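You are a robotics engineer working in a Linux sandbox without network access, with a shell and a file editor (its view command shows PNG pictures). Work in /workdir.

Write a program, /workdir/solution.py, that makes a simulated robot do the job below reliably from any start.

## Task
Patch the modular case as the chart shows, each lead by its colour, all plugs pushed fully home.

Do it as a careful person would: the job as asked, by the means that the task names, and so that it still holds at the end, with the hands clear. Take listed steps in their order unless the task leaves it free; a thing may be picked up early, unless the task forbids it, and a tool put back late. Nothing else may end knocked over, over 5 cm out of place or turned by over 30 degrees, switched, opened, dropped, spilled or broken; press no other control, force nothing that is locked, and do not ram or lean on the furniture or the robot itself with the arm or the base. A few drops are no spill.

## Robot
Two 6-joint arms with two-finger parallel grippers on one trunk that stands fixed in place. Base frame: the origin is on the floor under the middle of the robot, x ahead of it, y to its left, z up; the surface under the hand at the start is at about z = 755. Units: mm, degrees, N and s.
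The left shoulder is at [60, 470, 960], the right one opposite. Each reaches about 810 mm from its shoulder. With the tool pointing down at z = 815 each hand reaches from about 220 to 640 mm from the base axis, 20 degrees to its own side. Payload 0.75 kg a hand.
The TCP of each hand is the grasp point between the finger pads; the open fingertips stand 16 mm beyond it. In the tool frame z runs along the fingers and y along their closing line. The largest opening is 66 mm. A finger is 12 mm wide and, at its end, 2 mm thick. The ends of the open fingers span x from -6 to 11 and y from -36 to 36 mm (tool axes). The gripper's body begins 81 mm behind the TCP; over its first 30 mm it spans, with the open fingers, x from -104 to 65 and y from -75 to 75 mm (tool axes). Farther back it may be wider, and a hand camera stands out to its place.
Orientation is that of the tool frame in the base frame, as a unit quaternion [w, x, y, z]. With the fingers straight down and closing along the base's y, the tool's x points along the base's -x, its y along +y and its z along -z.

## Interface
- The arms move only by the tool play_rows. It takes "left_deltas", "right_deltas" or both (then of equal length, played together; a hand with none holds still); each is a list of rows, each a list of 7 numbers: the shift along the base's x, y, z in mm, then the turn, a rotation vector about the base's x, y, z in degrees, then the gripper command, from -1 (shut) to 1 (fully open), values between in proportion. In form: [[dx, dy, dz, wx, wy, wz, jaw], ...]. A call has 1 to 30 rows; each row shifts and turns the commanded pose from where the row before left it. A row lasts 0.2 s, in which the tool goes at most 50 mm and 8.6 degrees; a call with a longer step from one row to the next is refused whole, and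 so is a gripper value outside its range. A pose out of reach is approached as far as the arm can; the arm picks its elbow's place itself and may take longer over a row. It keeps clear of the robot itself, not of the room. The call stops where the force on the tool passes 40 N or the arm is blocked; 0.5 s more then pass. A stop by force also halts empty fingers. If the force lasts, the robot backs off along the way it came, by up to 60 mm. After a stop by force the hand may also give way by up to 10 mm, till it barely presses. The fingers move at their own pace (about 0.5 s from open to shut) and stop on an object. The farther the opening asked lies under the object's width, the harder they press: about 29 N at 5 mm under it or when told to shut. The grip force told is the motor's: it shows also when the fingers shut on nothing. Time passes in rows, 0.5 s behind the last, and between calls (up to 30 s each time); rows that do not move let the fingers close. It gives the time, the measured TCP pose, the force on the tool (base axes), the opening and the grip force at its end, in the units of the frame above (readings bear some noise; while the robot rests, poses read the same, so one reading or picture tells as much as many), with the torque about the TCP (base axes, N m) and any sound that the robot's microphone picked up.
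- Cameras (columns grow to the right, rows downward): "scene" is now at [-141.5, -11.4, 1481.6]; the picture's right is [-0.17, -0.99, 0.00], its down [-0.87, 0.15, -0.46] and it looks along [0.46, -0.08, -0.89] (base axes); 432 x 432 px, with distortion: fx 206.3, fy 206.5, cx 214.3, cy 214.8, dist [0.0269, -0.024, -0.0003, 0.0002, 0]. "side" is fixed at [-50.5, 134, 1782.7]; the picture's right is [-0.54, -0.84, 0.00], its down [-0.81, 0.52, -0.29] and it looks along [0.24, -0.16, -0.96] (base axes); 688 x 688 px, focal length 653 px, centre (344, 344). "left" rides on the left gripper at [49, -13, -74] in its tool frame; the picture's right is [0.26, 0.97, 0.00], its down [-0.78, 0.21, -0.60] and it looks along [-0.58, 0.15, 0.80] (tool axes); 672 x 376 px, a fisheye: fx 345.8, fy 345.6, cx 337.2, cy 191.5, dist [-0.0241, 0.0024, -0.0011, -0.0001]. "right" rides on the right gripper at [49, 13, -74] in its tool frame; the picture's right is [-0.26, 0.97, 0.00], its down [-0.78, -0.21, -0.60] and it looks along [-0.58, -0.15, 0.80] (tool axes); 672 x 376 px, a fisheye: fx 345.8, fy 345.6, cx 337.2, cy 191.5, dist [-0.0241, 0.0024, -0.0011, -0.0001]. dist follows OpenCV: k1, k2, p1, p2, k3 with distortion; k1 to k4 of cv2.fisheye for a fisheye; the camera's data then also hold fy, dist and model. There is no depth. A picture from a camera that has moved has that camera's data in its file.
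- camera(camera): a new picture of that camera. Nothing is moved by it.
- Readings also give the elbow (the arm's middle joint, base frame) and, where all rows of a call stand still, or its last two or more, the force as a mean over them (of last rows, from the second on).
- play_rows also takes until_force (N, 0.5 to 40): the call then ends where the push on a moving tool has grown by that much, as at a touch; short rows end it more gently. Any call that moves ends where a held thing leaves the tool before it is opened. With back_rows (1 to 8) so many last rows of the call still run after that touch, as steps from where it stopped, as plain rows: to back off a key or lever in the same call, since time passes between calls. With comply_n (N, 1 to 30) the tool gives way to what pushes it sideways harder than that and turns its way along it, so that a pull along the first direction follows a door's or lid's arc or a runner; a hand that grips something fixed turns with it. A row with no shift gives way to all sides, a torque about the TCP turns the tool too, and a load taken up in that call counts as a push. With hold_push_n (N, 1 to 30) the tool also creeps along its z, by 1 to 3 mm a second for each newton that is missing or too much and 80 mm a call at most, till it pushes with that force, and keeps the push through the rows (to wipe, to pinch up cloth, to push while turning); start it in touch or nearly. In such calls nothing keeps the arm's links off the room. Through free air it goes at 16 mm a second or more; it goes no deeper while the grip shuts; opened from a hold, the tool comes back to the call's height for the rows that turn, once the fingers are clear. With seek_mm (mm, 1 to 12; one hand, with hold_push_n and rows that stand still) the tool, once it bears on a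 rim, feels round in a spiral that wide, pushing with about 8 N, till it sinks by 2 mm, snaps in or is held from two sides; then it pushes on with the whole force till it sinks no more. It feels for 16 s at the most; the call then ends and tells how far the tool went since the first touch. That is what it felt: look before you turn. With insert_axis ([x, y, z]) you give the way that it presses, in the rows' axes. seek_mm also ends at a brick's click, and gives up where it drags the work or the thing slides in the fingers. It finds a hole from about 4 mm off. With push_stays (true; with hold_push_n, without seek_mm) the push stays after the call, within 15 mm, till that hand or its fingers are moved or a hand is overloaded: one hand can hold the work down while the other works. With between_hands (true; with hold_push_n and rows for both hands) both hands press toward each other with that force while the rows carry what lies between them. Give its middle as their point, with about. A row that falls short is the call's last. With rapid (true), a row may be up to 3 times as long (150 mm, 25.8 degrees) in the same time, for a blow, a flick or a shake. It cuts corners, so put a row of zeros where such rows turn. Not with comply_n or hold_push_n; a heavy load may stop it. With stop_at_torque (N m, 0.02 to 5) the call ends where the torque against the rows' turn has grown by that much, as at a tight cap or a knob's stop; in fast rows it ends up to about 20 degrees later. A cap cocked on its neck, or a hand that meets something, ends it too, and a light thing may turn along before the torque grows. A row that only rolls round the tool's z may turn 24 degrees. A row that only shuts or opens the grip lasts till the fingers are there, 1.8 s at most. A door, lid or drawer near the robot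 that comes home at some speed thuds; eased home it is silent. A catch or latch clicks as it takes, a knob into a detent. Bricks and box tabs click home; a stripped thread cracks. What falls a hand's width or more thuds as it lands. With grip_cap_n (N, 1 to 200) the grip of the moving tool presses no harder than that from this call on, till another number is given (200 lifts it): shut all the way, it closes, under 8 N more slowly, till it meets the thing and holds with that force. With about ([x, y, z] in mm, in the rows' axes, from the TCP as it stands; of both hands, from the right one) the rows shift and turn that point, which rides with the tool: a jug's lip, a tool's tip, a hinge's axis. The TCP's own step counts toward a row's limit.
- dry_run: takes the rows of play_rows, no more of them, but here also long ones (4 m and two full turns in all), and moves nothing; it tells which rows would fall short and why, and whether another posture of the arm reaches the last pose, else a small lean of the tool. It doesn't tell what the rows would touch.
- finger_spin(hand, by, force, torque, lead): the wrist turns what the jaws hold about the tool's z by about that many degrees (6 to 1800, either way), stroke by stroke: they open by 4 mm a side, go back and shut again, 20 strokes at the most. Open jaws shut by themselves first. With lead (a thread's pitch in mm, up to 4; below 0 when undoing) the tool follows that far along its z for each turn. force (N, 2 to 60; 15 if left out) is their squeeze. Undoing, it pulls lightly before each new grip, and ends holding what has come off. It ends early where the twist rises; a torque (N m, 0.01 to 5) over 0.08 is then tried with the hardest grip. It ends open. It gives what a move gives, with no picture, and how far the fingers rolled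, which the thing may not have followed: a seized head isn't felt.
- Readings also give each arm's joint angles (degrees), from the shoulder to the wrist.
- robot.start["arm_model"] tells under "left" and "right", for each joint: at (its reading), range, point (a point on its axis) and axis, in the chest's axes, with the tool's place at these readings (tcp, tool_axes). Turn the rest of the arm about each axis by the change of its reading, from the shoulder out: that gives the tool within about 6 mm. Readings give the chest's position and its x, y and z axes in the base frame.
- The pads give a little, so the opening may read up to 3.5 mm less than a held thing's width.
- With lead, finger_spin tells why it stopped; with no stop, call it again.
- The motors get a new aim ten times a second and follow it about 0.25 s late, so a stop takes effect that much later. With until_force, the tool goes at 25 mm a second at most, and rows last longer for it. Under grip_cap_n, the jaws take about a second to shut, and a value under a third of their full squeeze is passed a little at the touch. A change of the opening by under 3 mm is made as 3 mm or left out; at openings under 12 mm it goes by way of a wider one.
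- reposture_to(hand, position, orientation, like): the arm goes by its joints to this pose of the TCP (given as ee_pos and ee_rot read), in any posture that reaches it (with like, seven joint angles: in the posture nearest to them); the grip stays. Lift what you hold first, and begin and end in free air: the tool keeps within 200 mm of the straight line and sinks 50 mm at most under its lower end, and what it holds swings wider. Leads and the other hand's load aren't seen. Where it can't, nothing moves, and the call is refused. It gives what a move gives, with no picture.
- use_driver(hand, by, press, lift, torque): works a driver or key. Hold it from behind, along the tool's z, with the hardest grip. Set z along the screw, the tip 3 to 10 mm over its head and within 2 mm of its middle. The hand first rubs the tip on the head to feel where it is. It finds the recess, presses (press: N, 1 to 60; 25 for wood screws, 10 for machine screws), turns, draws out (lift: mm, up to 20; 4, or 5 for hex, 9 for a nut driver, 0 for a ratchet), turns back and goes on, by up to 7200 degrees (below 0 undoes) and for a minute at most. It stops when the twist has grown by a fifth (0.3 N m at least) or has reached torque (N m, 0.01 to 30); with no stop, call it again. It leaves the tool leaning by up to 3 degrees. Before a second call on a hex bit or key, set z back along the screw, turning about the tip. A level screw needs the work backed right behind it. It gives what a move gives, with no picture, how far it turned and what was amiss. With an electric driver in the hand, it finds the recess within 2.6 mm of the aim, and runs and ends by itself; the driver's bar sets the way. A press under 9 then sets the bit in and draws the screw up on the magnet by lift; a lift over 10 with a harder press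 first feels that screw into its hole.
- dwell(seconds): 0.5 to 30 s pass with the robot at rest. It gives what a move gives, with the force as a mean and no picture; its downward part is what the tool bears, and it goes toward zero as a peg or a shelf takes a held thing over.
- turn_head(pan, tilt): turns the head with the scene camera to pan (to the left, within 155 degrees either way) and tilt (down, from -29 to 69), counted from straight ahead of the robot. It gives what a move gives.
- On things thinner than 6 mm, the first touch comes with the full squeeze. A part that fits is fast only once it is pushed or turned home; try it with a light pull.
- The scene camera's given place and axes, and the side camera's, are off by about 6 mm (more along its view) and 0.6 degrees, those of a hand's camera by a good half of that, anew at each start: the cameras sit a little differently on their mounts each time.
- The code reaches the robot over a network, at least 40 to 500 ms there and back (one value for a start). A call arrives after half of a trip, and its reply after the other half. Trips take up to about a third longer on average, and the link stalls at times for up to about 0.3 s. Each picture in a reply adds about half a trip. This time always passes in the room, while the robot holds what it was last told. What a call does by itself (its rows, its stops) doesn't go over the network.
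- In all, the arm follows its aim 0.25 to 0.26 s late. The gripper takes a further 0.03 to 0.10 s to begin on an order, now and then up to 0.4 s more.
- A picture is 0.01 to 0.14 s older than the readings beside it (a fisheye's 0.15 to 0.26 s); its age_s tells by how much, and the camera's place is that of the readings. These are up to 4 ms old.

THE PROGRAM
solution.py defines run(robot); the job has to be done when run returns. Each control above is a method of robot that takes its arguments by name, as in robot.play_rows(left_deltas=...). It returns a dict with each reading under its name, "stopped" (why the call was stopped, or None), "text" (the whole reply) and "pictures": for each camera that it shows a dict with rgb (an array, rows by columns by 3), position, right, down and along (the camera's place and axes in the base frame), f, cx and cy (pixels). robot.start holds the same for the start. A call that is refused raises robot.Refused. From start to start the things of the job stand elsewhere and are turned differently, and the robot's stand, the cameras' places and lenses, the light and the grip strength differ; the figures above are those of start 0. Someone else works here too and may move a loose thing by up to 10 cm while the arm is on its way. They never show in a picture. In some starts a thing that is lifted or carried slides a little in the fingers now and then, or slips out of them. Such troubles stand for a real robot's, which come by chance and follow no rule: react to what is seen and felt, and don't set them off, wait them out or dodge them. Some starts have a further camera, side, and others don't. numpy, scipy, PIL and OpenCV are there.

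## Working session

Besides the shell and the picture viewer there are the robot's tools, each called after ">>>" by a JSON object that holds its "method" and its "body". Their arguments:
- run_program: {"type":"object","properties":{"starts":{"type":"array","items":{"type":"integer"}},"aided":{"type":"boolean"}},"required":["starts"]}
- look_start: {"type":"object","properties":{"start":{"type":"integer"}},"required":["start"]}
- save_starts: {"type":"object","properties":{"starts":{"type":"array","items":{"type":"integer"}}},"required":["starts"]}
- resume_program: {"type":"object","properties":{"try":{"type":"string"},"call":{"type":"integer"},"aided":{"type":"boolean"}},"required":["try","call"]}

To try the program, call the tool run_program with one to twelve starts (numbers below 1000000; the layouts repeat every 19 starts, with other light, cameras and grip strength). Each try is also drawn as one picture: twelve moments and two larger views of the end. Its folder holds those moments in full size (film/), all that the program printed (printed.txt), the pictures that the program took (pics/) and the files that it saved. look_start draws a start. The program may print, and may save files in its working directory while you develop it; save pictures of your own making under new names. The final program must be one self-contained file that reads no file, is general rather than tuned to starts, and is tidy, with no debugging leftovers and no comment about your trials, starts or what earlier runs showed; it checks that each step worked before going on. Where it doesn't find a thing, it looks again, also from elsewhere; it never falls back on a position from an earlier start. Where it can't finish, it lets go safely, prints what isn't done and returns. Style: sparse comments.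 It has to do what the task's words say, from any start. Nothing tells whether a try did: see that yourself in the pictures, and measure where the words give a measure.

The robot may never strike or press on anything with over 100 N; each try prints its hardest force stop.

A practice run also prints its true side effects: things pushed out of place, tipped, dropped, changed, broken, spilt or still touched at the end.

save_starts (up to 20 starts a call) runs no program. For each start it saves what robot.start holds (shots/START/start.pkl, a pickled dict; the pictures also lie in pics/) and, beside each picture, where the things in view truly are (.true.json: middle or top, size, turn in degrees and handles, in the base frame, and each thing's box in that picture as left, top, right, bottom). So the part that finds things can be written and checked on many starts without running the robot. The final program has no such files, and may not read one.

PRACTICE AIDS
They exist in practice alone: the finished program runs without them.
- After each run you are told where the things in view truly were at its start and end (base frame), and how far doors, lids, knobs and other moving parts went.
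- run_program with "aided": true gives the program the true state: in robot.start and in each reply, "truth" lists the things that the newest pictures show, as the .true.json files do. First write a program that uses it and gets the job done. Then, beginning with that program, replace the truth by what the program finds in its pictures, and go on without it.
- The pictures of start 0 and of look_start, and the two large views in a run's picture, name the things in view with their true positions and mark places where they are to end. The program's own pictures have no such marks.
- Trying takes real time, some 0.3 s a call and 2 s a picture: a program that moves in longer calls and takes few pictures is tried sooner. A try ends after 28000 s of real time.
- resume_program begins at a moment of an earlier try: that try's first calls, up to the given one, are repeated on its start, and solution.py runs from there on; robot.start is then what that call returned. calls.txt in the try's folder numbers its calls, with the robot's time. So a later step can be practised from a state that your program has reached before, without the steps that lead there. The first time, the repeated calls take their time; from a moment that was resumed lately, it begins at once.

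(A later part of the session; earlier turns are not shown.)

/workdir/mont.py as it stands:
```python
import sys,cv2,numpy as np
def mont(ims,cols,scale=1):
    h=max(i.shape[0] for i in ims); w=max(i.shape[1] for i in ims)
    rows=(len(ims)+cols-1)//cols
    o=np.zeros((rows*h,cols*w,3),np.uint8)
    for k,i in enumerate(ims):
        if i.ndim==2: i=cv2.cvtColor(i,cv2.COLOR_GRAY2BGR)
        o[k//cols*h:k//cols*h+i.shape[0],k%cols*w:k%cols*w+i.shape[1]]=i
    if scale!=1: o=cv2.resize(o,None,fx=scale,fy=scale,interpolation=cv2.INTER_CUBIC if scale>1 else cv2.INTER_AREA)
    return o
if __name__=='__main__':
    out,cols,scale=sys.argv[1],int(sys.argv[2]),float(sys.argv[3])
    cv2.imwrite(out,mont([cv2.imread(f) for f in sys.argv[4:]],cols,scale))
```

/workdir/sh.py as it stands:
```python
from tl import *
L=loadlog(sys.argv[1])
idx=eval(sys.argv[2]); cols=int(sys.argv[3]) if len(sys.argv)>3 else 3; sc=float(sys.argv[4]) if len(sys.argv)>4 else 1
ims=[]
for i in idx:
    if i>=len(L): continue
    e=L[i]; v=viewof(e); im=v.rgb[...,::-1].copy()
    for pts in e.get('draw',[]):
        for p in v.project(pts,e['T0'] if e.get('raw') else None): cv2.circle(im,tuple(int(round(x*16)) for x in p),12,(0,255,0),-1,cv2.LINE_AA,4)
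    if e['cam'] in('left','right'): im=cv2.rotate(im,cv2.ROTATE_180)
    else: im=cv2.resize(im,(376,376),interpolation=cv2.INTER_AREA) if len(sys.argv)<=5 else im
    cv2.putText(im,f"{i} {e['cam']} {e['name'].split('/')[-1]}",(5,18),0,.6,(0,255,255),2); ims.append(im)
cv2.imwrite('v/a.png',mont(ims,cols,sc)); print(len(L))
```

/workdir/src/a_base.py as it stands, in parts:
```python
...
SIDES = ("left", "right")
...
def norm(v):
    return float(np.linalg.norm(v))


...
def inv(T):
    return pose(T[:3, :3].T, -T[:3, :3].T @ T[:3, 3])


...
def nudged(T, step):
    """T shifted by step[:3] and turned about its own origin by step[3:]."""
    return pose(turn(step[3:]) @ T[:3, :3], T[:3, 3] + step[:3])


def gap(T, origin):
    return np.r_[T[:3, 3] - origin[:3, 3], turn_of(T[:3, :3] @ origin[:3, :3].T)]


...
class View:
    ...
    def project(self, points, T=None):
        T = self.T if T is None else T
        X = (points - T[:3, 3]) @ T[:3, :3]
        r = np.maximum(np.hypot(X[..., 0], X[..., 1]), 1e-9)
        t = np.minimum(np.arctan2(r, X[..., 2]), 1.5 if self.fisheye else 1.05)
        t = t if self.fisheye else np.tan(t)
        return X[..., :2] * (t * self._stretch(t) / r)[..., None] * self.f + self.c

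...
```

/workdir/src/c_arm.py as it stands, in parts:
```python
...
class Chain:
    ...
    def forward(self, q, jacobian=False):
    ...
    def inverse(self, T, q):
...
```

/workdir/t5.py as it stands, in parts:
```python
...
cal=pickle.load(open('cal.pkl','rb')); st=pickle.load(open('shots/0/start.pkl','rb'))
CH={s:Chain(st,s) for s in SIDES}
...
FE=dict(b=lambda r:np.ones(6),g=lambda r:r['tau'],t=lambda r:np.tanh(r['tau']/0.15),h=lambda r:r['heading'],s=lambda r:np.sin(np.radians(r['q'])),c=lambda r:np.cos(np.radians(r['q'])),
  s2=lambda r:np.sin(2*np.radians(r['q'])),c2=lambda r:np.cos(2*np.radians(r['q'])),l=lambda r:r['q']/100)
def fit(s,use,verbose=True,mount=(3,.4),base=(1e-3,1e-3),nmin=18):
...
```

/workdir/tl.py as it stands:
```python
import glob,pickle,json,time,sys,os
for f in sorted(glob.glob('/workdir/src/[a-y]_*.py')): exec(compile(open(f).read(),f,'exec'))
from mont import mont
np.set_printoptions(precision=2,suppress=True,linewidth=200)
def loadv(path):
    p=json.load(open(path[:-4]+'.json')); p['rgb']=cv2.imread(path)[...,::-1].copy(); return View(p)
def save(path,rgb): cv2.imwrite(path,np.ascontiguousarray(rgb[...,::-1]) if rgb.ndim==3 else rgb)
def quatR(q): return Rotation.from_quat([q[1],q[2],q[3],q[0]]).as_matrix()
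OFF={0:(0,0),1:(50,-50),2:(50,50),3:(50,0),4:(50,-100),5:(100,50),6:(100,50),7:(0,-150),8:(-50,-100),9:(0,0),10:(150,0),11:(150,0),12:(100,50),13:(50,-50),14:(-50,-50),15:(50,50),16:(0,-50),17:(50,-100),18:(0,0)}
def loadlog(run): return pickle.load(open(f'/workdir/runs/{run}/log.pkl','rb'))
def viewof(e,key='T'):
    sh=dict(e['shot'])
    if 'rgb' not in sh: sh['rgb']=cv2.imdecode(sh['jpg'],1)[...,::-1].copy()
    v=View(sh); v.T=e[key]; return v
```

```bash
cd /workdir; cat > plot.py <<'E'
import cv2,numpy as np
def scat(x,y,c=None,title='',w=250,h=200,yr=None):
    im=np.full((h,w,3),255,np.uint8); x=np.asarray(x,float); y=np.asarray(y,float)
    x0,x1=x.min(),x.max()+1e-6; y0,y1=yr or (y.min(),y.max()+1e-6)
    for i in range(len(x)):
        col=(0,0,0) if c is None else ((0,0,255) if c[i]>0 else (255,0,0))
        cv2.circle(im,(int(15+(w-30)*(x[i]-x0)/(x1-x0)),int(h-20-(h-45)*(y[i]-y0)/(y1-y0))),3,col,-1)
    cv2.putText(im,f'{title} y {y0:.1f}..{y1:.1f}',(2,12),0,.4,(0,0,0),1); cv2.putText(im,f'x {x0:.2f}..{x1:.2f}',(2,h-4),0,.4,(0,0,0),1); cv2.rectangle(im,(0,0),(w-1,h-1),(150,150,150))
    return im
E
cat > t6.py <<'E'
from t5 import *
from plot import *
ims=[]
for i,(s,side) in enumerate([(0,'left'),(0,'right'),(14,'left'),(14,'right'),(18,'left'),(18,'right')]):
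    rows,M,x=fit(s,dict(b=3,g=.5,t=1,h=.5),side=='left',nmin=14)
    C=nudged(cal[s]['case'],x[:6]); p=x[6:].reshape(2,-1)[SIDES.index(side)]; ch=CH[side]
    R=[r for r in rows if r['side']==side]
    E=np.array([ch.inverse(C@inv(cal[s]['case'])@r['T']@inv(nudged(r['mount'],p[:6])),r['q'])-r['q'] for r in R])
    tau=np.array([r['tau'] for r in R]); h=np.array([r['heading'] for r in R]); q=np.array([r['q'] for r in R])
    for j in range(6):
        m=np.median(E[:,j]); ims.append(scat(tau[:,j] if j in(1,2,3,4) else q[:,j],E[:,j],h[:,j],f'{s}{side[0]} j{j}',yr=(m-1.5,m+1.5)))
cv2.imwrite('v/a.png',mont(ims,6,1))
E
python t6.py
```

```text
0 40 rms [1.46 1.94 1.43 0.52 0.31 0.33] max [3.62 4.57 4.35 1.41 0.76 0.81] case [ 3.95  0.38 -1.8   0.19]
    mount [-2.12  5.98 10.62 -0.26  0.17 -0.18] b [-0.18 -1.74 -1.83  1.87 -0.79  5.36] g [0.   0.04 0.51 0.26 0.11 0.  ] t [ 0.   -0.19 -0.2   0.5   0.34  0.  ] h [-0.22 -0.19 -0.09 -0.34 -0.27 -0.2 ]
    mount [ 0.83  4.    0.39  0.01  0.06 -0.04] b [-0.17 -0.47 -0.43  0.64 -0.51  1.13] g [0.   0.01 0.2  0.23 0.58 0.  ] t [ 0.   -0.05 -0.05  0.33  0.38  0.03] h [-0.25 -0.3  -0.41 -0.34 -0.37 -0.36]
0 40 rms [1.46 1.94 1.43 0.52 0.31 0.33] max [3.62 4.57 4.35 1.41 0.76 0.81] case [ 3.95  0.38 -1.8   0.19]
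14 45 rms [1.57 1.66 1.15 0.43 0.33 0.31] max [4.1  4.72 3.33 1.03 1.28 1.05] case [ 3.29 -5.96  0.89  0.18]
    mount [-0.91 -0.38  7.19 -0.29 -0.04  0.05] b [ 0.08 -0.02 -2.38 -0.86  0.9  -2.07] g [ 0.   -0.01  0.35  0.18  0.14 -0.  ] t [ 0.   -0.   -0.26  0.27  0.11 -0.  ] h [-0.29 -0.25 -0.24 -0.46 -0.52 -0.49]
    mount [ 0.42  3.31  2.86  0.04  0.01 -0.1 ] b [-0.06 -0.81  0.54  0.77 -1.12 -2.91] g [ 0.    0.05 -0.04  0.23  0.19  0.  ] t [ 0.   -0.09  0.06  0.14  0.23  0.03] h [-0.2  -0.25 -0.25 -0.26 -0.16 -0.13]
14 45 rms [1.57 1.66 1.15 0.43 0.33 0.31] max [4.1  4.72 3.33 1.03 1.28 1.05] case [ 3.29 -5.96  0.89  0.18]
18 46 rms [0.93 0.62 0.6  0.19 0.25 0.13] max [3.37 1.32 1.67 0.63 1.11 0.4 ] case [2.61 0.88 2.83 0.34]
    mount [ 0.34  1.31 -0.35 -0.09 -0.03 -0.07] b [-1.28 -0.65  0.06  3.45  1.1   3.01] g [ 0.    0.01 -0.    0.09  0.04  0.  ] t [ 0.   -0.07  0.01  0.09  0.13  0.  ] h [-0.05 -0.08 -0.15 -0.16 -0.19 -0.15]
    mount [ 0.14  1.37  2.47 -0.16 -0.16 -0.05] b [-0.21 -0.43 -0.33 -0.01  0.44 -1.41] g [0.   0.   0.15 0.15 0.23 0.  ] t [ 0.   -0.05 -0.04  0.03  0.06  0.01] h [-0.06 -0.08 -0.13 -0.09 -0.11 -0.07]
18 46 rms [0.93 0.62 0.6  0.19 0.25 0.13] max [3.37 1.32 1.67 0.63 1.11 0.4 ] case [2.61 0.88 2.83 0.34]
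```

View /workdir/v/a.png

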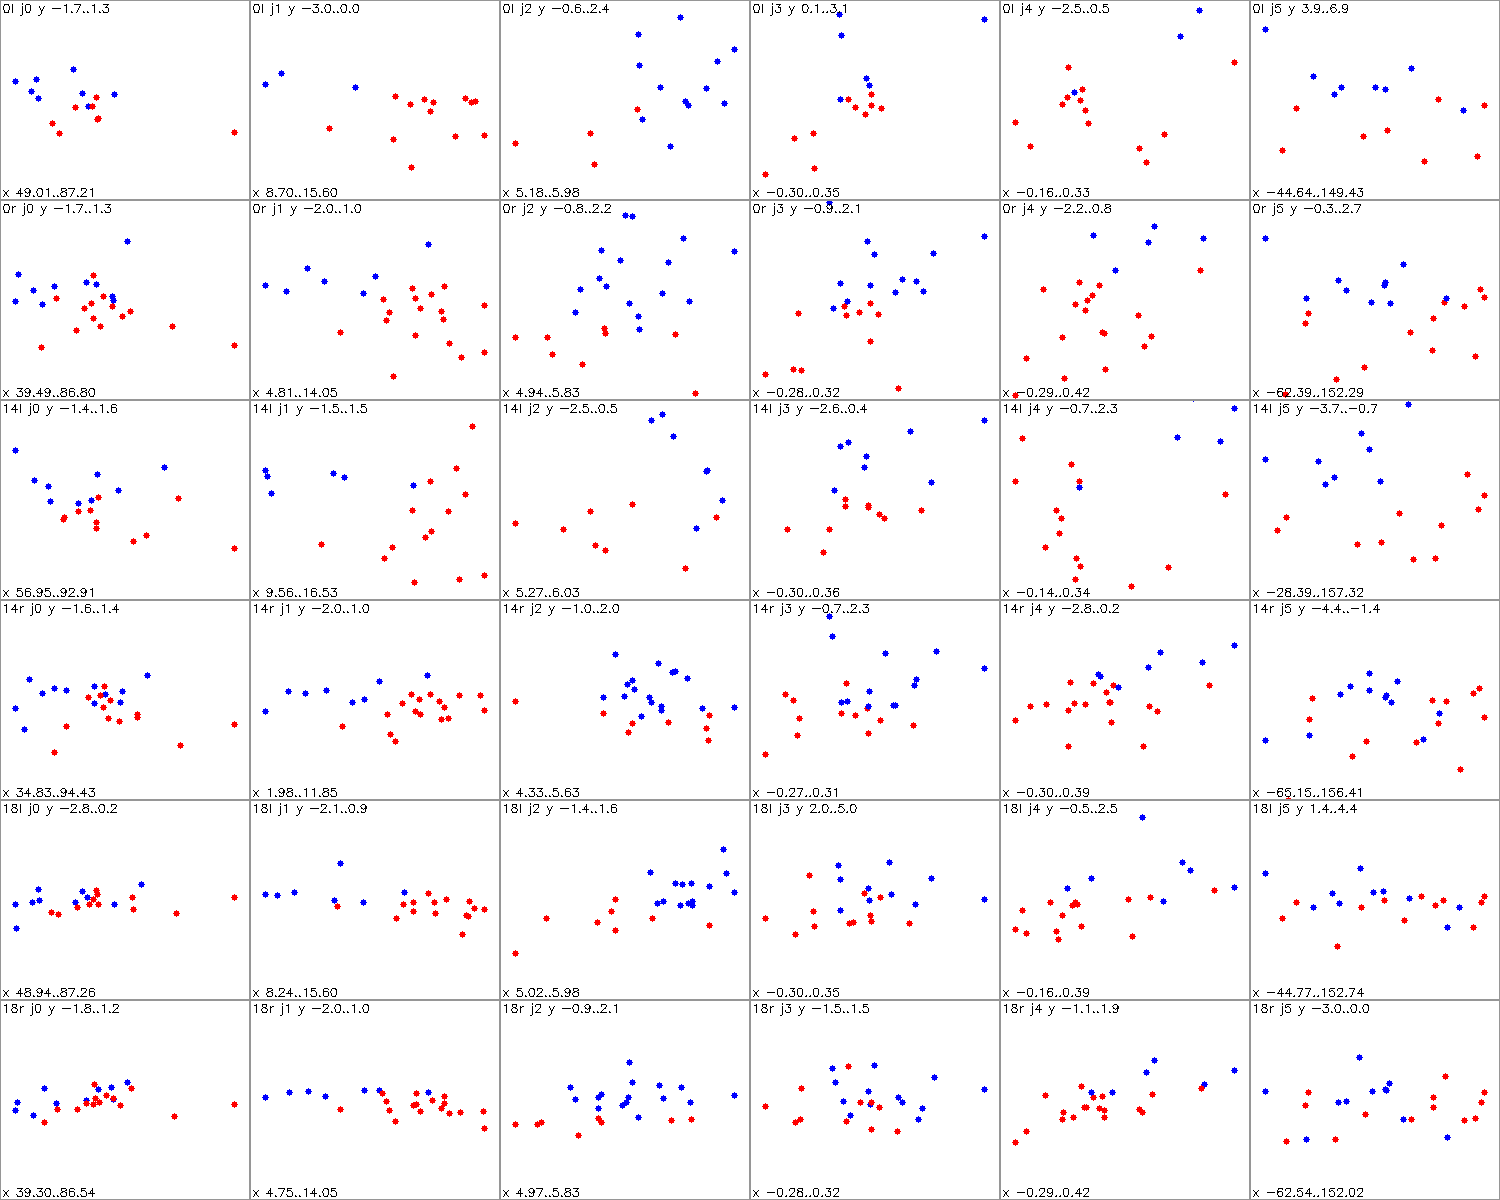

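```bash
cd /workdir; cat > t6.py <<'E'
from t5 import *
from plot import *
for s in cal:
    R=cal[s]['rows']
    for a,b in zip(R,R[1:]):
        if a['side']==b['side']:
            ch=CH[a['side']]; g=gap(ch.forward(b['q']),ch.forward(a['q'])); n=np.ceil(max(norm(g[:3])/30,norm(g[3:])/7,1))
            b['v']=(b['q']-a['q'])/n
        else: b['heading']=None
    L=loadlog(f'010_start{s}'); print(s,[round(e['shot'].get('age_s',0),2) for e in L[1:8]],np.diff([e['time'] for e in L[1:8]]))
FE['v']=lambda r:r['v']
for use in (dict(b=3,v=.3),dict(b=3,v=.3,g=.5,h=.3),):
  for s in (0,3,7,9,12,14,18): fit(s,use,True,nmin=14)
E
python t6.py
```

```text
0 [0.23, 0.23, 0.23, 0.22, 0.21, 0.21, 0.2] [1.5 2.1 2.7 1.1 1.4 1.9]
3 [0.18, 0.18, 0.2, 0.2, 0.2, 0.2, 0.19] [1.6 2.2 3.1 1.1 1.4 1.9]
7 [0.21, 0.23, 0.23, 0.23, 0.22, 0.22, 0.23] [2.1 2.7 3.  1.6 1.8 2.4]
9 [0.18, 0.18, 0.17, 0.18, 0.17, 0.18, 0.19] [1.8 2.3 3.  1.3 1.6 1.9]
10 [0.23, 0.21, 0.24] [1.7 2.3]
12 [0.22, 0.22, 0.21, 0.19, 0.21, 0.2, 0.21] [2.3 2.9 4.5 2.1 2.6 2.1]
14 [0.19, 0.18, 0.18, 0.17, 0.17, 0.17, 0.19] [1.7 2.1 2.6 1.1 1.3 1.9]
18 [0.17, 0.16, 0.19, 0.18, 0.16, 0.17, 0.19] [1.6 2.2 2.9 1.3 1.3 2. ]
0 39 rms [0.8  0.8  0.61 0.26 0.27 0.19] max [2.8  1.84 2.21 0.76 0.76 0.48] case [5.99 0.68 0.32 0.11]
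    mount [-2.31  6.07  3.63 -0.11  0.27 -0.17] b [-0.35 -0.65  0.38  1.6  -0.94  5.2 ] v [-0.17 -0.18 -0.17 -0.17 -0.17 -0.09]
    mount [ 1.03  3.51 -3.94 -0.14  0.06 -0.03] b [-0.34  0.15  0.18  0.48 -0.5   1.12] v [-0.17 -0.19 -0.19 -0.17 -0.2  -0.12]
3 42 rms [0.61 0.66 0.68 0.18 0.22 0.12] max [1.53 1.69 2.33 0.37 0.57 0.31] case [-2.23  1.37  1.13  0.23]
    mount [ 0.23 -0.21  4.75  0.03  0.08 -0.03] b [ 0.07 -0.04 -0.08 -0.33  0.15  1.66] v [-0.12 -0.1  -0.1  -0.13 -0.1  -0.08]
    mount [-3.34 -1.9   2.96 -0.14 -0.11  0.03] b [ 0.65  0.43 -0.21 -1.86 -0.41  0.71] v [-0.11 -0.1  -0.09 -0.1  -0.09 -0.07]
7 27 rms [0.2  0.18 0.38 0.11 0.1  0.06] max [0.41 0.34 1.12 0.26 0.22 0.12] case [ 0.3  -8.63  0.88 -0.19]
    mount [-1.5   0.69  0.64 -0.19  0.03 -0.01] b [ 0.3   0.52 -0.89 -0.82 -0.23  0.59] v [-0.02  0.06  0.05 -0.    0.02 -0.02]
    mount [ 1.09 -3.83 -1.49 -0.11 -0.35  0.  ] b [ 0.78  0.23  0.18 -2.99 -0.07 -3.32] v [0.02 0.01 0.02 0.02 0.02 0.01]
9 43 rms [0.43 0.45 0.41 0.12 0.11 0.09] max [0.92 1.08 0.9  0.29 0.31 0.22] case [  4.57 -11.34   3.35  -0.87]
    mount [ 0.15  1.09 -2.69  0.02 -0.13 -0.02] b [ 0.64 -0.25  0.09 -0.08 -2.82  0.21] v [-0.05 -0.04 -0.04 -0.07 -0.04 -0.04]
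    mount [-5.21  1.17  6.27 -0.26 -0.04 -0.03] b [ 0.78  0.35 -0.59 -3.33  0.06  0.37] v [-0.02 -0.01 -0.01 -0.01  0.01 -0.01]
12 40 rms [0.56 0.6  0.66 0.21 0.2  0.1 ] max [1.35 1.71 1.74 0.6  0.73 0.36] case [-11.55  -8.63   2.61   1.56]
    mount [ 1.17  0.88  0.63 -0.39 -0.24  0.01] b [ 0.44  0.39 -0.63 -2.32  1.53 -1.5 ] v [0.01 0.02 0.04 0.04 0.04 0.01]
    mount [-0.6   2.47 -1.16  0.07  0.06 -0.12] b [ 1.59  0.48 -0.05 -3.38 -1.78 -4.43] v [0.02 0.03 0.04 0.07 0.05 0.02]
14 44 rms [1.13 0.96 0.57 0.28 0.34 0.23] max [4.88 3.31 1.77 0.84 0.92 0.64] case [ 3.78 -3.67  2.61  0.35]
    mount [-0.59 -0.21  1.57 -0.03 -0.08  0.04] b [-0.04 -0.05 -0.06 -1.02  0.37 -2.02] v [-0.21 -0.21 -0.19 -0.21 -0.2  -0.14]
    mount [ 0.43  2.95  0.67 -0.05 -0.01 -0.09] b [ 0.08  0.02 -0.13  0.69 -1.06 -2.91] v [-0.11 -0.07 -0.09 -0.1  -0.08 -0.06]
18 45 rms [0.83 0.48 0.53 0.15 0.26 0.09] max [3.01 1.37 1.69 0.43 1.07 0.27] case [2.86 1.67 3.24 0.4 ]
    mount [ 0.27  1.33 -1.79 -0.06 -0.02 -0.07] b [-1.34 -0.59  0.22  3.42  0.97  3.01] v [-0.03 -0.05 -0.05 -0.05 -0.06 -0.04]
    mount [ 0.19  1.2   1.39 -0.21 -0.15 -0.04] b [-0.17 -0.18  0.22 -0.08  0.47 -1.4 ] v [-0.04 -0.05 -0.05 -0.04 -0.05 -0.03]
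0 39 rms [0.77 0.79 0.53 0.25 0.25 0.17] max [2.68 1.73 1.77 0.72 0.81 0.48] case [5.76 0.79 0.31 0.14]
    mount [-2.31  6.01  3.88 -0.13  0.25 -0.17] b [-0.34 -0.87 -0.83  1.63 -0.97  5.23] v [-0.18 -0.17 -0.18 -0.17 -0.16 -0.1 ] g [ 0.    0.01  0.23  0.4   0.03 -0.  ] h [ 0.03 -0.07  0.08  0.06 -0.03  0.03]
    mount [ 1.    3.56 -3.75 -0.16  0.05 -0.03] b [-0.31  0.01 -0.9   0.48 -0.48  1.13] v [-0.18 -0.2  -0.2  -0.14 -0.2  -0.12] g [0.   0.01 0.2  0.21 0.15 0.  ] h [ 0.06  0.04  0.08 -0.11  0.07 -0.  ]
3 42 rms [0.6  0.66 0.54 0.17 0.2  0.1 ] max [1.52 1.6  1.9  0.37 0.57 0.28] case [-1.83  1.19  0.74  0.23]
    mount [ 0.19 -0.11  4.22  0.02  0.07 -0.03] b [ 0.05  0.22  0.32 -0.32  0.09  1.65] v [-0.12 -0.08 -0.09 -0.13 -0.09 -0.1 ] g [ 0.   -0.01 -0.08 -0.18 -0.08 -0.  ] h [-0.01 -0.1  -0.09 -0.05 -0.09  0.04]
    mount [-3.4  -1.97  2.4  -0.15 -0.13  0.03] b [ 0.6   0.84 -1.88 -1.86 -0.54  0.65] v [-0.14 -0.09 -0.1  -0.09 -0.08 -0.05] g [ 0.   -0.03  0.31 -0.19 -0.11  0.  ] h [ 0.05 -0.03  0.03 -0.08 -0.02 -0.1 ]
7 27 rms [0.19 0.18 0.3  0.09 0.09 0.04] max [0.41 0.36 1.08 0.17 0.19 0.1 ] case [-0.15 -8.58  0.76 -0.13]
    mount [-0.84  0.1   0.13 -0.1   0.   -0.01] b [ 0.32  1.54 -0.5  -0.99 -0.15  0.78] v [-0.06  0.08  0.05 -0.02  0.03 -0.02] g [ 0.   -0.06 -0.1  -0.   -0.01 -0.  ] h [ 0.05  0.01 -0.01  0.05 -0.12 -0.05]
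    mount [ 1.12 -3.79 -1.39 -0.13 -0.35  0.  ] b [ 0.83  0.11  0.15 -2.98 -0.06 -3.31] v [0.02 0.   0.02 0.03 0.01 0.01] g [ 0.    0.01  0.01  0.38 -0.09 -0.  ] h [ 0.01  0.05 -0.02 -0.01  0.03  0.01]
9 43 rms [0.39 0.41 0.35 0.12 0.11 0.09] max [0.87 1.03 0.76 0.26 0.33 0.21] case [  4.72 -11.6    2.75  -0.88]
    mount [ 0.11  1.22 -2.82  0.01 -0.14 -0.02] b [ 0.64  0.11  0.34 -0.07 -2.9   0.2 ] v [-0.05 -0.03 -0.04 -0.06 -0.04 -0.04] g [ 0.   -0.02 -0.05  0.04 -0.09 -0.  ] h [-0.03 -0.03 -0.01 -0.02 -0.02 -0.01]
    mount [-5.19  1.12  6.54 -0.25 -0.04 -0.03] b [ 0.75  0.4  -0.24 -3.31  0.01  0.34] v [-0.02 -0.02 -0.02 -0.01  0.01 -0.01] g [ 0.   -0.   -0.05 -0.01 -0.21  0.  ] h [-0.01  0.05  0.07 -0.02 -0.05  0.  ]
12 40 rms [0.55 0.6  0.5  0.18 0.18 0.1 ] max [1.17 1.74 1.46 0.54 0.62 0.41] case [-10.89  -8.85   2.3    1.56]
    mount [ 1.1   0.97 -0.01 -0.39 -0.26  0.01] b [ 0.41  0.99 -1.01 -2.34  1.47 -1.54] v [-0.    0.03  0.04  0.04  0.04  0.01] g [ 0.   -0.03  0.04 -0.34 -0.06  0.  ] h [ 0.02  0.    0.03 -0.   -0.02 -0.02]
    mount [-0.69  2.4  -1.42  0.04  0.08 -0.12] b [ 1.53  0.99 -1.75 -3.44 -1.82 -4.47] v [0.02 0.01 0.03 0.06 0.04 0.02] g [ 0.   -0.03  0.3  -0.46 -0.17  0.  ] h [ 0.01  0.14  0.13  0.03  0.02 -0.  ]
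14 44 rms [1.14 0.89 0.58 0.26 0.33 0.22] max [4.91 2.5  1.5  0.7  0.93 0.63] case [ 3.6  -4.19  2.76  0.33]
    mount [-0.64 -0.12  1.06 -0.07 -0.07  0.04] b [ 0.    0.23 -1.   -1.    0.42 -2.  ] v [-0.21 -0.19 -0.18 -0.18 -0.17 -0.17] g [ 0.   -0.01  0.14  0.18 -0.1  -0.  ] h [-0.   -0.07 -0.03 -0.13 -0.22  0.11]
    mount [ 0.48  3.03  0.48 -0.06  0.   -0.1 ] b [ 0.06 -0.28 -0.22  0.7  -1.06 -2.9 ] v [-0.12 -0.07 -0.08 -0.08 -0.07 -0.06] g [0.   0.03 0.04 0.   0.04 0.  ] h [ 0.02 -0.09 -0.07 -0.12 -0.08  0.01]
18 45 rms [0.81 0.5  0.45 0.14 0.26 0.08] max [3.04 1.46 1.46 0.43 1.03 0.25] case [2.62 1.41 3.56 0.39]
    mount [ 0.28  1.32 -1.98 -0.06 -0.   -0.08] b [-1.29 -0.68  0.44  3.42  1.    3.06] v [-0.03 -0.04 -0.04 -0.04 -0.05 -0.05] g [ 0.    0.01 -0.05  0.    0.02 -0.  ] h [-0.02 -0.03 -0.09 -0.08 -0.06  0.05]
    mount [ 0.19  1.26  1.26 -0.23 -0.15 -0.04] b [-0.16 -0.38 -0.5  -0.08  0.48 -1.38] v [-0.05 -0.06 -0.05 -0.03 -0.05 -0.03] g [0.   0.01 0.15 0.01 0.05 0.  ] h [ 0.02  0.02 -0.01 -0.04  0.    0.02]
```

```bash
cd /workdir; cat > t7.py <<'E'
from t5 import *
for s in cal:
    R=cal[s]['rows']
    for a,b in zip(R,R[1:]):
        if a['side']==b['side']:
            ch=CH[a['side']]; g=gap(ch.forward(b['q']),ch.forward(a['q'])); n=np.ceil(max(norm(g[:3])/30,norm(g[3:])/7,1))
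            b['v']=(b['q']-a['q'])/n
        else: b['heading']=None
FE['v']=lambda r:r['v']
ims=[]
for s in (0,3,7,9,12,14):
    rows,M,x=fit(s,dict(b=3,v=.3),False,nmin=14); L=loadlog(f'010_start{s}')
    for i,side in enumerate(SIDES):
        p=x[6:].reshape(2,-1)[i]; V=[viewof(e) for e in L if e['cam']==side]
        mx=np.percentile([v.rgb for v in V],85,axis=0).astype(np.uint8); v=V[0]; m0=[r for r in rows if r['side']==side][0]['mount']
        for sy in (1,-1):
            c=v.project(np.array([0,34*sy,12.]),m0); im=cv2.resize(cv2.getRectSubPix(mx,(62,62),tuple(c.astype(float))),None,fx=4,fy=4,interpolation=cv2.INTER_CUBIC)[...,::-1].copy()
            im=(255*(im/255.)**.6).astype(np.uint8)
            for m,col in ((m0,(0,0,255)),(nudged(m0,p[:6]),(0,255,0))):
                for P in ([6,33*sy,16],[-6,33*sy,16],[6,35*sy,16]):
                    u=(v.project(np.array(P,float),m)-c+31)*4; cv2.circle(im,(int(u[0]),int(u[1])),2,col,-1)
            cv2.putText(im,f'{s}{side[0]} {p[:3].round(1)}',(2,12),0,.45,(0,255,255),1); ims.append(im)
cv2.imwrite('v/a.png',mont(ims,6,1))
E
python t7.py
```

```text
0 39 rms [0.8  0.8  0.61 0.26 0.27 0.19] max [2.8  1.84 2.21 0.76 0.76 0.48] case [5.99 0.68 0.32 0.11]
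3 42 rms [0.61 0.66 0.68 0.18 0.22 0.12] max [1.53 1.69 2.33 0.37 0.57 0.31] case [-2.23  1.37  1.13  0.23]
7 27 rms [0.2  0.18 0.38 0.11 0.1  0.06] max [0.41 0.34 1.12 0.26 0.22 0.12] case [ 0.3  -8.63  0.88 -0.19]
9 43 rms [0.43 0.45 0.41 0.12 0.11 0.09] max [0.92 1.08 0.9  0.29 0.31 0.22] case [  4.57 -11.34   3.35  -0.87]
12 40 rms [0.56 0.6  0.66 0.21 0.2  0.1 ] max [1.35 1.71 1.74 0.6  0.73 0.36] case [-11.55  -8.63   2.61   1.56]
14 44 rms [1.13 0.96 0.57 0.28 0.34 0.23] max [4.88 3.31 1.77 0.84 0.92 0.64] case [ 3.78 -3.67  2.61  0.35]
```

View /workdir/v/a.png

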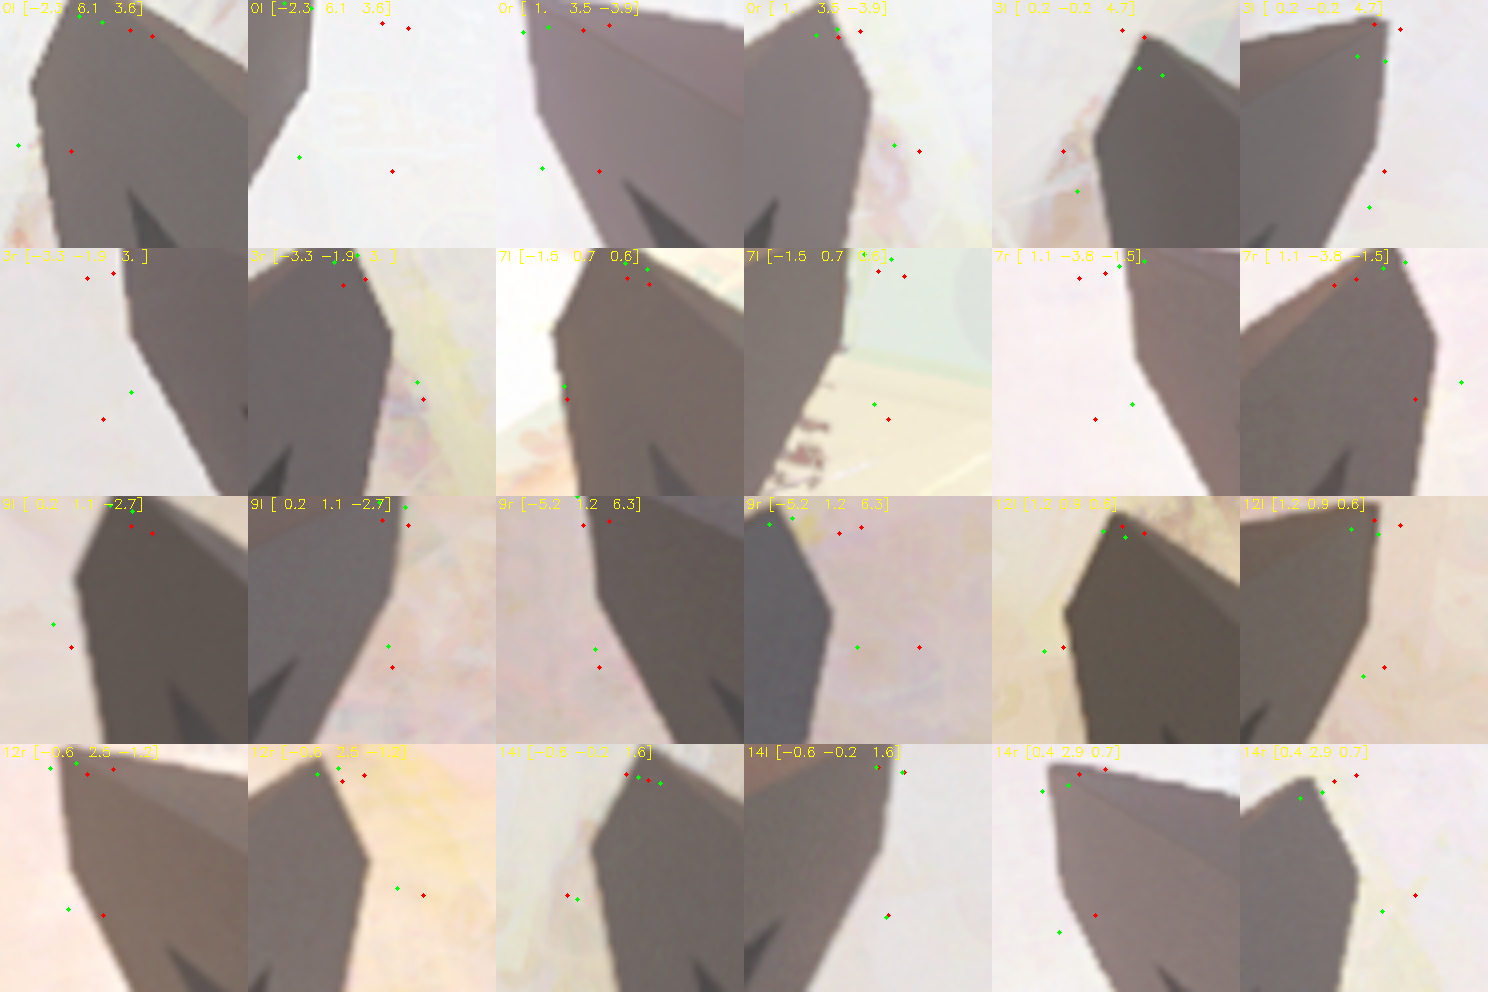

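```bash
cd /workdir; cat e8.py; python sh.py 009_start0 "range(0,30)" 4 0.56
```

```text
def run(robot):
    r=Rig(Spy(robot)); t0=time.time()
    try: main(r)
    finally: dump(); print('wall',time.time()-t0)
def loc(r,a,panel):
    v=r.look(a); n=panel.locate(v)
    if n>=12: a.sighted(v.T)
    print('   loc',n,a.bias); return v
def main(r):
    z=int(r.robot.start['left_ee_pos'][2]+.5)
    name,lean,off,which={1092:('blue',8,12,0),1037:('green',8,12,0),1034:('white',0,0,1)}.get(z,('red',14,0,1))
    off0=(0,0) if z in(1092,1037,1034) else (50,0)
    C=np.array([307+off0[0],-50+off0[1],805.]); panel=Panel(pose(np.eye(3),C))
    P=sorted(true_plugs(name),key=lambda p:p[0][0]); c,d,_=P[which]
    N=r.left if c[1]>0 else r.right; F=r.other(N); s=N.sign
    park=lambda a: pose(facing(-a.sign*60,15),[200,a.sign*250,1050])
    vs=[]
    for a in (F,N):
        r.move({r.other(a):park(r.other(a))})
        for y in (0,50):
            r.move({a:pose(facing(-a.sign*20,-5),C+[-17,y*a.sign,145])}); v=r.look(a)
            if panel.settle_on_rings(v): vs.append(v); a.sighted(v.T); print(a.bias)
    print('learn',len(vs),panel.learn(vs))
    N.opening=26
    O=facing(bearing(d)+180,-25); body=c-10*d; 
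    T=pose(O,body-O@[0,0,9])
    r.move({N:nudged(T,np.r_[0,0,90,0,0,0])}); r.look(N)
    r.settle(N,nudged(T,np.r_[0,0,25,0,0,0])); r.look(N)
    r.settle(N,nudged(T,np.r_[0,0,10,0,0,0]),within=2)
    r.play({N:[N.aim]*10},hold_push_n=3); print('touch',N.T[:3,3],N.force); r.look(N)
    r.shift(N,[0,0,1.5]); r.jaws(N,0); r.look(N); tr(name)
    r.shift(N,[0,0,50],speed=15)
    wall=C[1]+s*175; x=np.clip(body[0],C[0]-20,C[0]+55)
    def at(phi,tilt,back=0):
        O=facing(s*90,tilt); p=np.array([x,wall+s*(3+back+42*np.sin(np.radians(phi))),788+42*np.cos(np.radians(phi))])
        return pose(O,p-O@[0,0,10])
    r.settle(N,at(55,10,8),within=2,speed=15); r.look(N); tr(name)
    r.follow({N:[at(55-25*k,10-12*k,0) for k in np.linspace(0,1,10)]},free=False); r.look(N); tr(name)
    r.shift(N,[0,s*40,10],speed=12); r.look(N)
    O=N.T[:3,:3]
    r.move({N:pose(O,[body[0],N.T[1,3],1140])},speed=25,eased=True); r.look(N); tr(name)
    xs=min(150,C[0]-170); F.opening=66
    r.move({N:pose(facing(-s*20,15),[xs,s*230,1145]),F:pose(facing(s*80,28),[xs-15,-s*130,950])},eased=True)
    r.move({N:pose(facing(-s*80,25),[xs-9,s*50,1145])},eased=True)
    hist=[]
    for k in range(5):
        r.look(F); tr(name); hist.append(min(true_plugs(name),key=lambda p:p[0][2])[0]); r.wait(.5)
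    snap(r,'scene'); r.look(N); r.wait(8); r.look(F); tr(name)
    c=min(true_plugs(name),key=lambda p:p[0][2])[0]; body=c+[0,0,10]
    O=facing(s*80,28,lean); side=np.cross(UP,O[:,2]); side=unit(side)*-np.sign(O[:,2]@np.cross(UP,facing(s*80,28)[:,2])+1e-6)
    T=pose(O,body-O@[0,0,8]+side*off)
    r.move({F:nudged(T,np.r_[-O[:,2]*40+O[:,0]*20,0,0,0])},speed=15); r.look(F); tr(name)
    r.settle(F,T,speed=8); r.look(F); tr(name); r.look(N)
    r.jaws(F,0); r.look(F); tr(name); r.look(N)
    r.move({N:pose(facing(-s*70,28),[xs+30,s*90,1000]),F:pose(facing(s*70,28),[xs+30,-s*90,1000])},speed=15)
    r.look(F); r.look(N); tr(name); snap(r,'scene')
28
```

View /workdir/v/a.png

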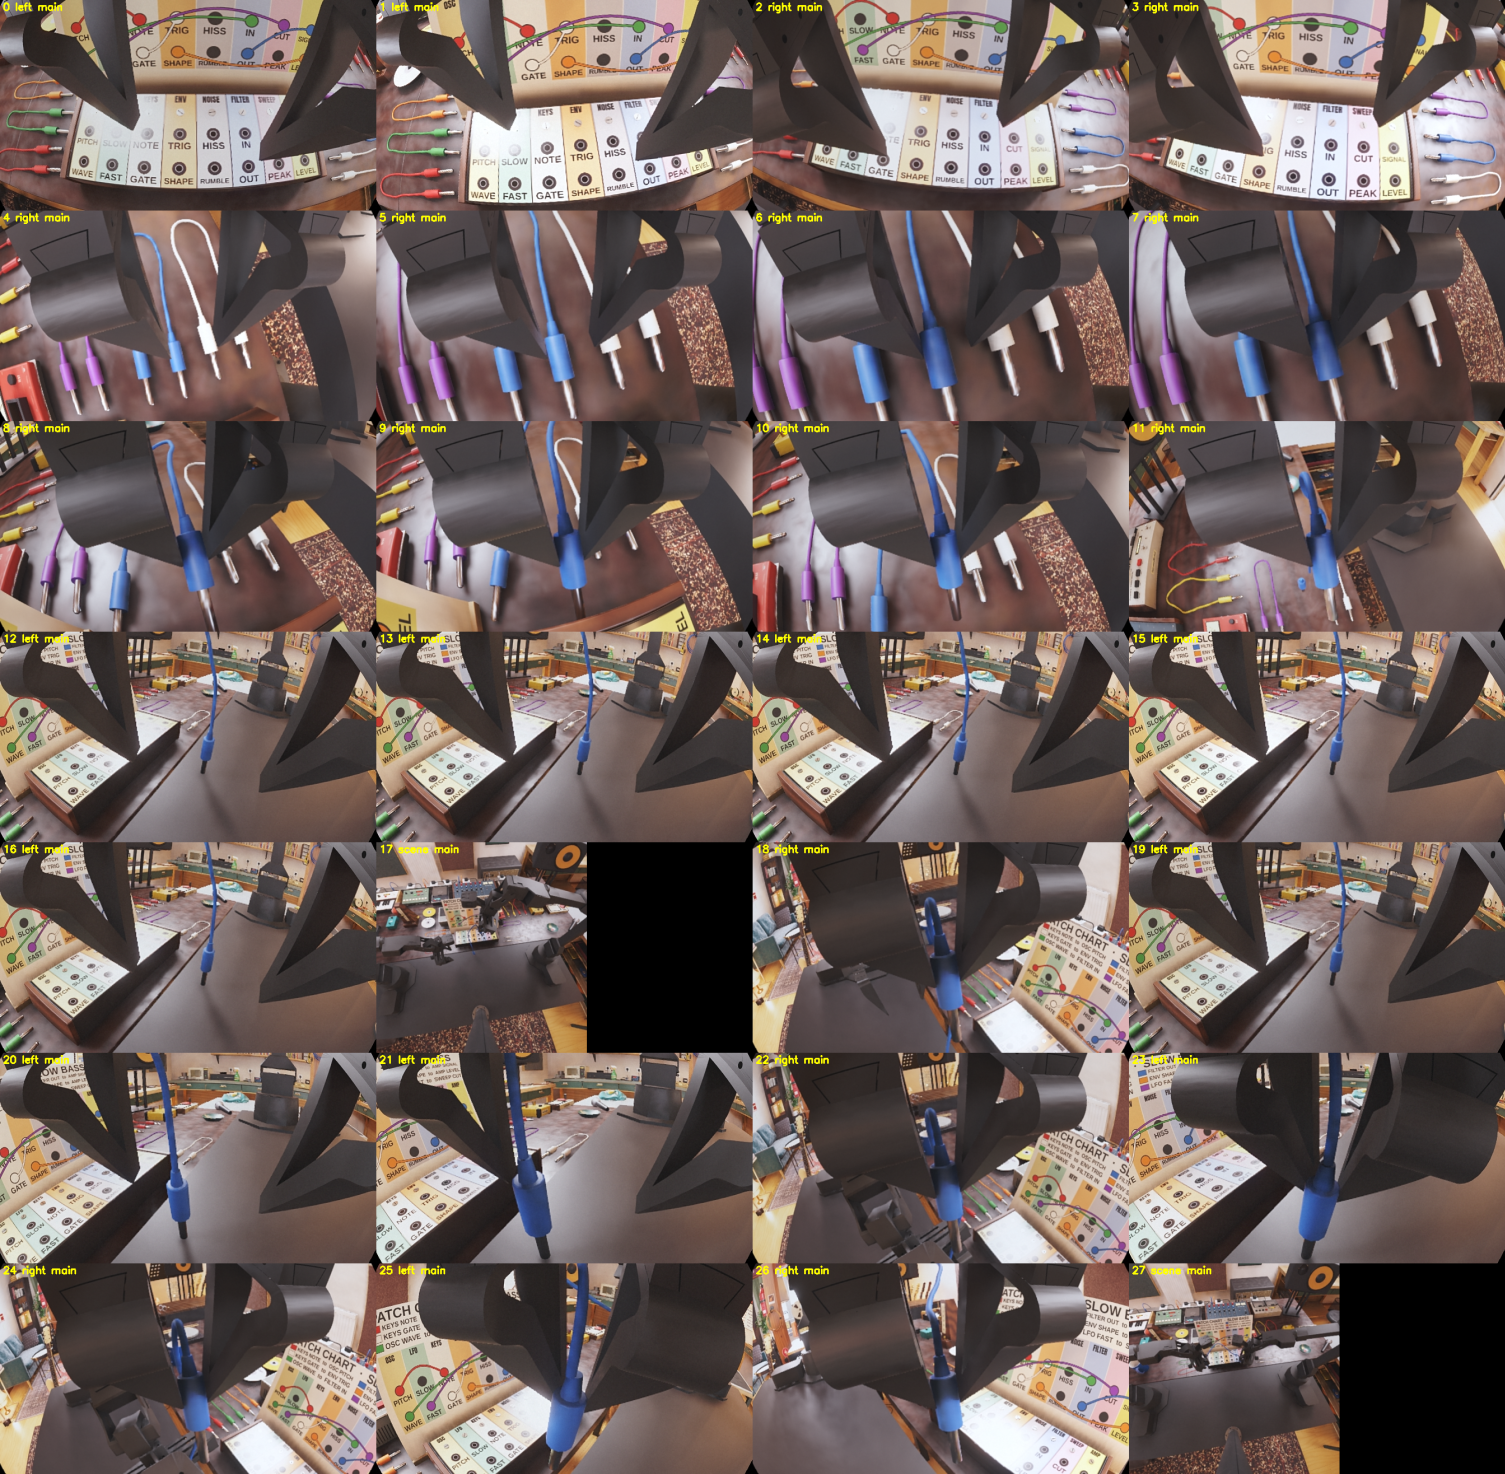

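```bash
cd /workdir; cat > t8.py <<'E'
from tl import *
ims=[]
for run,idx in (('009_start0',[5,7,10,21,23,24]),('009_start18',[5,7,10,21,23,24])):
    L=loadlog(run)
    for i in idx:
        im=cv2.rotate(viewof(L[i]).rgb[...,::-1],cv2.ROTATE_180)[126:,270:395]; ims.append(cv2.resize(im,None,fx=2,fy=2,interpolation=cv2.INTER_CUBIC))
cv2.imwrite('v/a.png',mont(ims,6,1))
E
python t8.py
```

```text
(no output)
```

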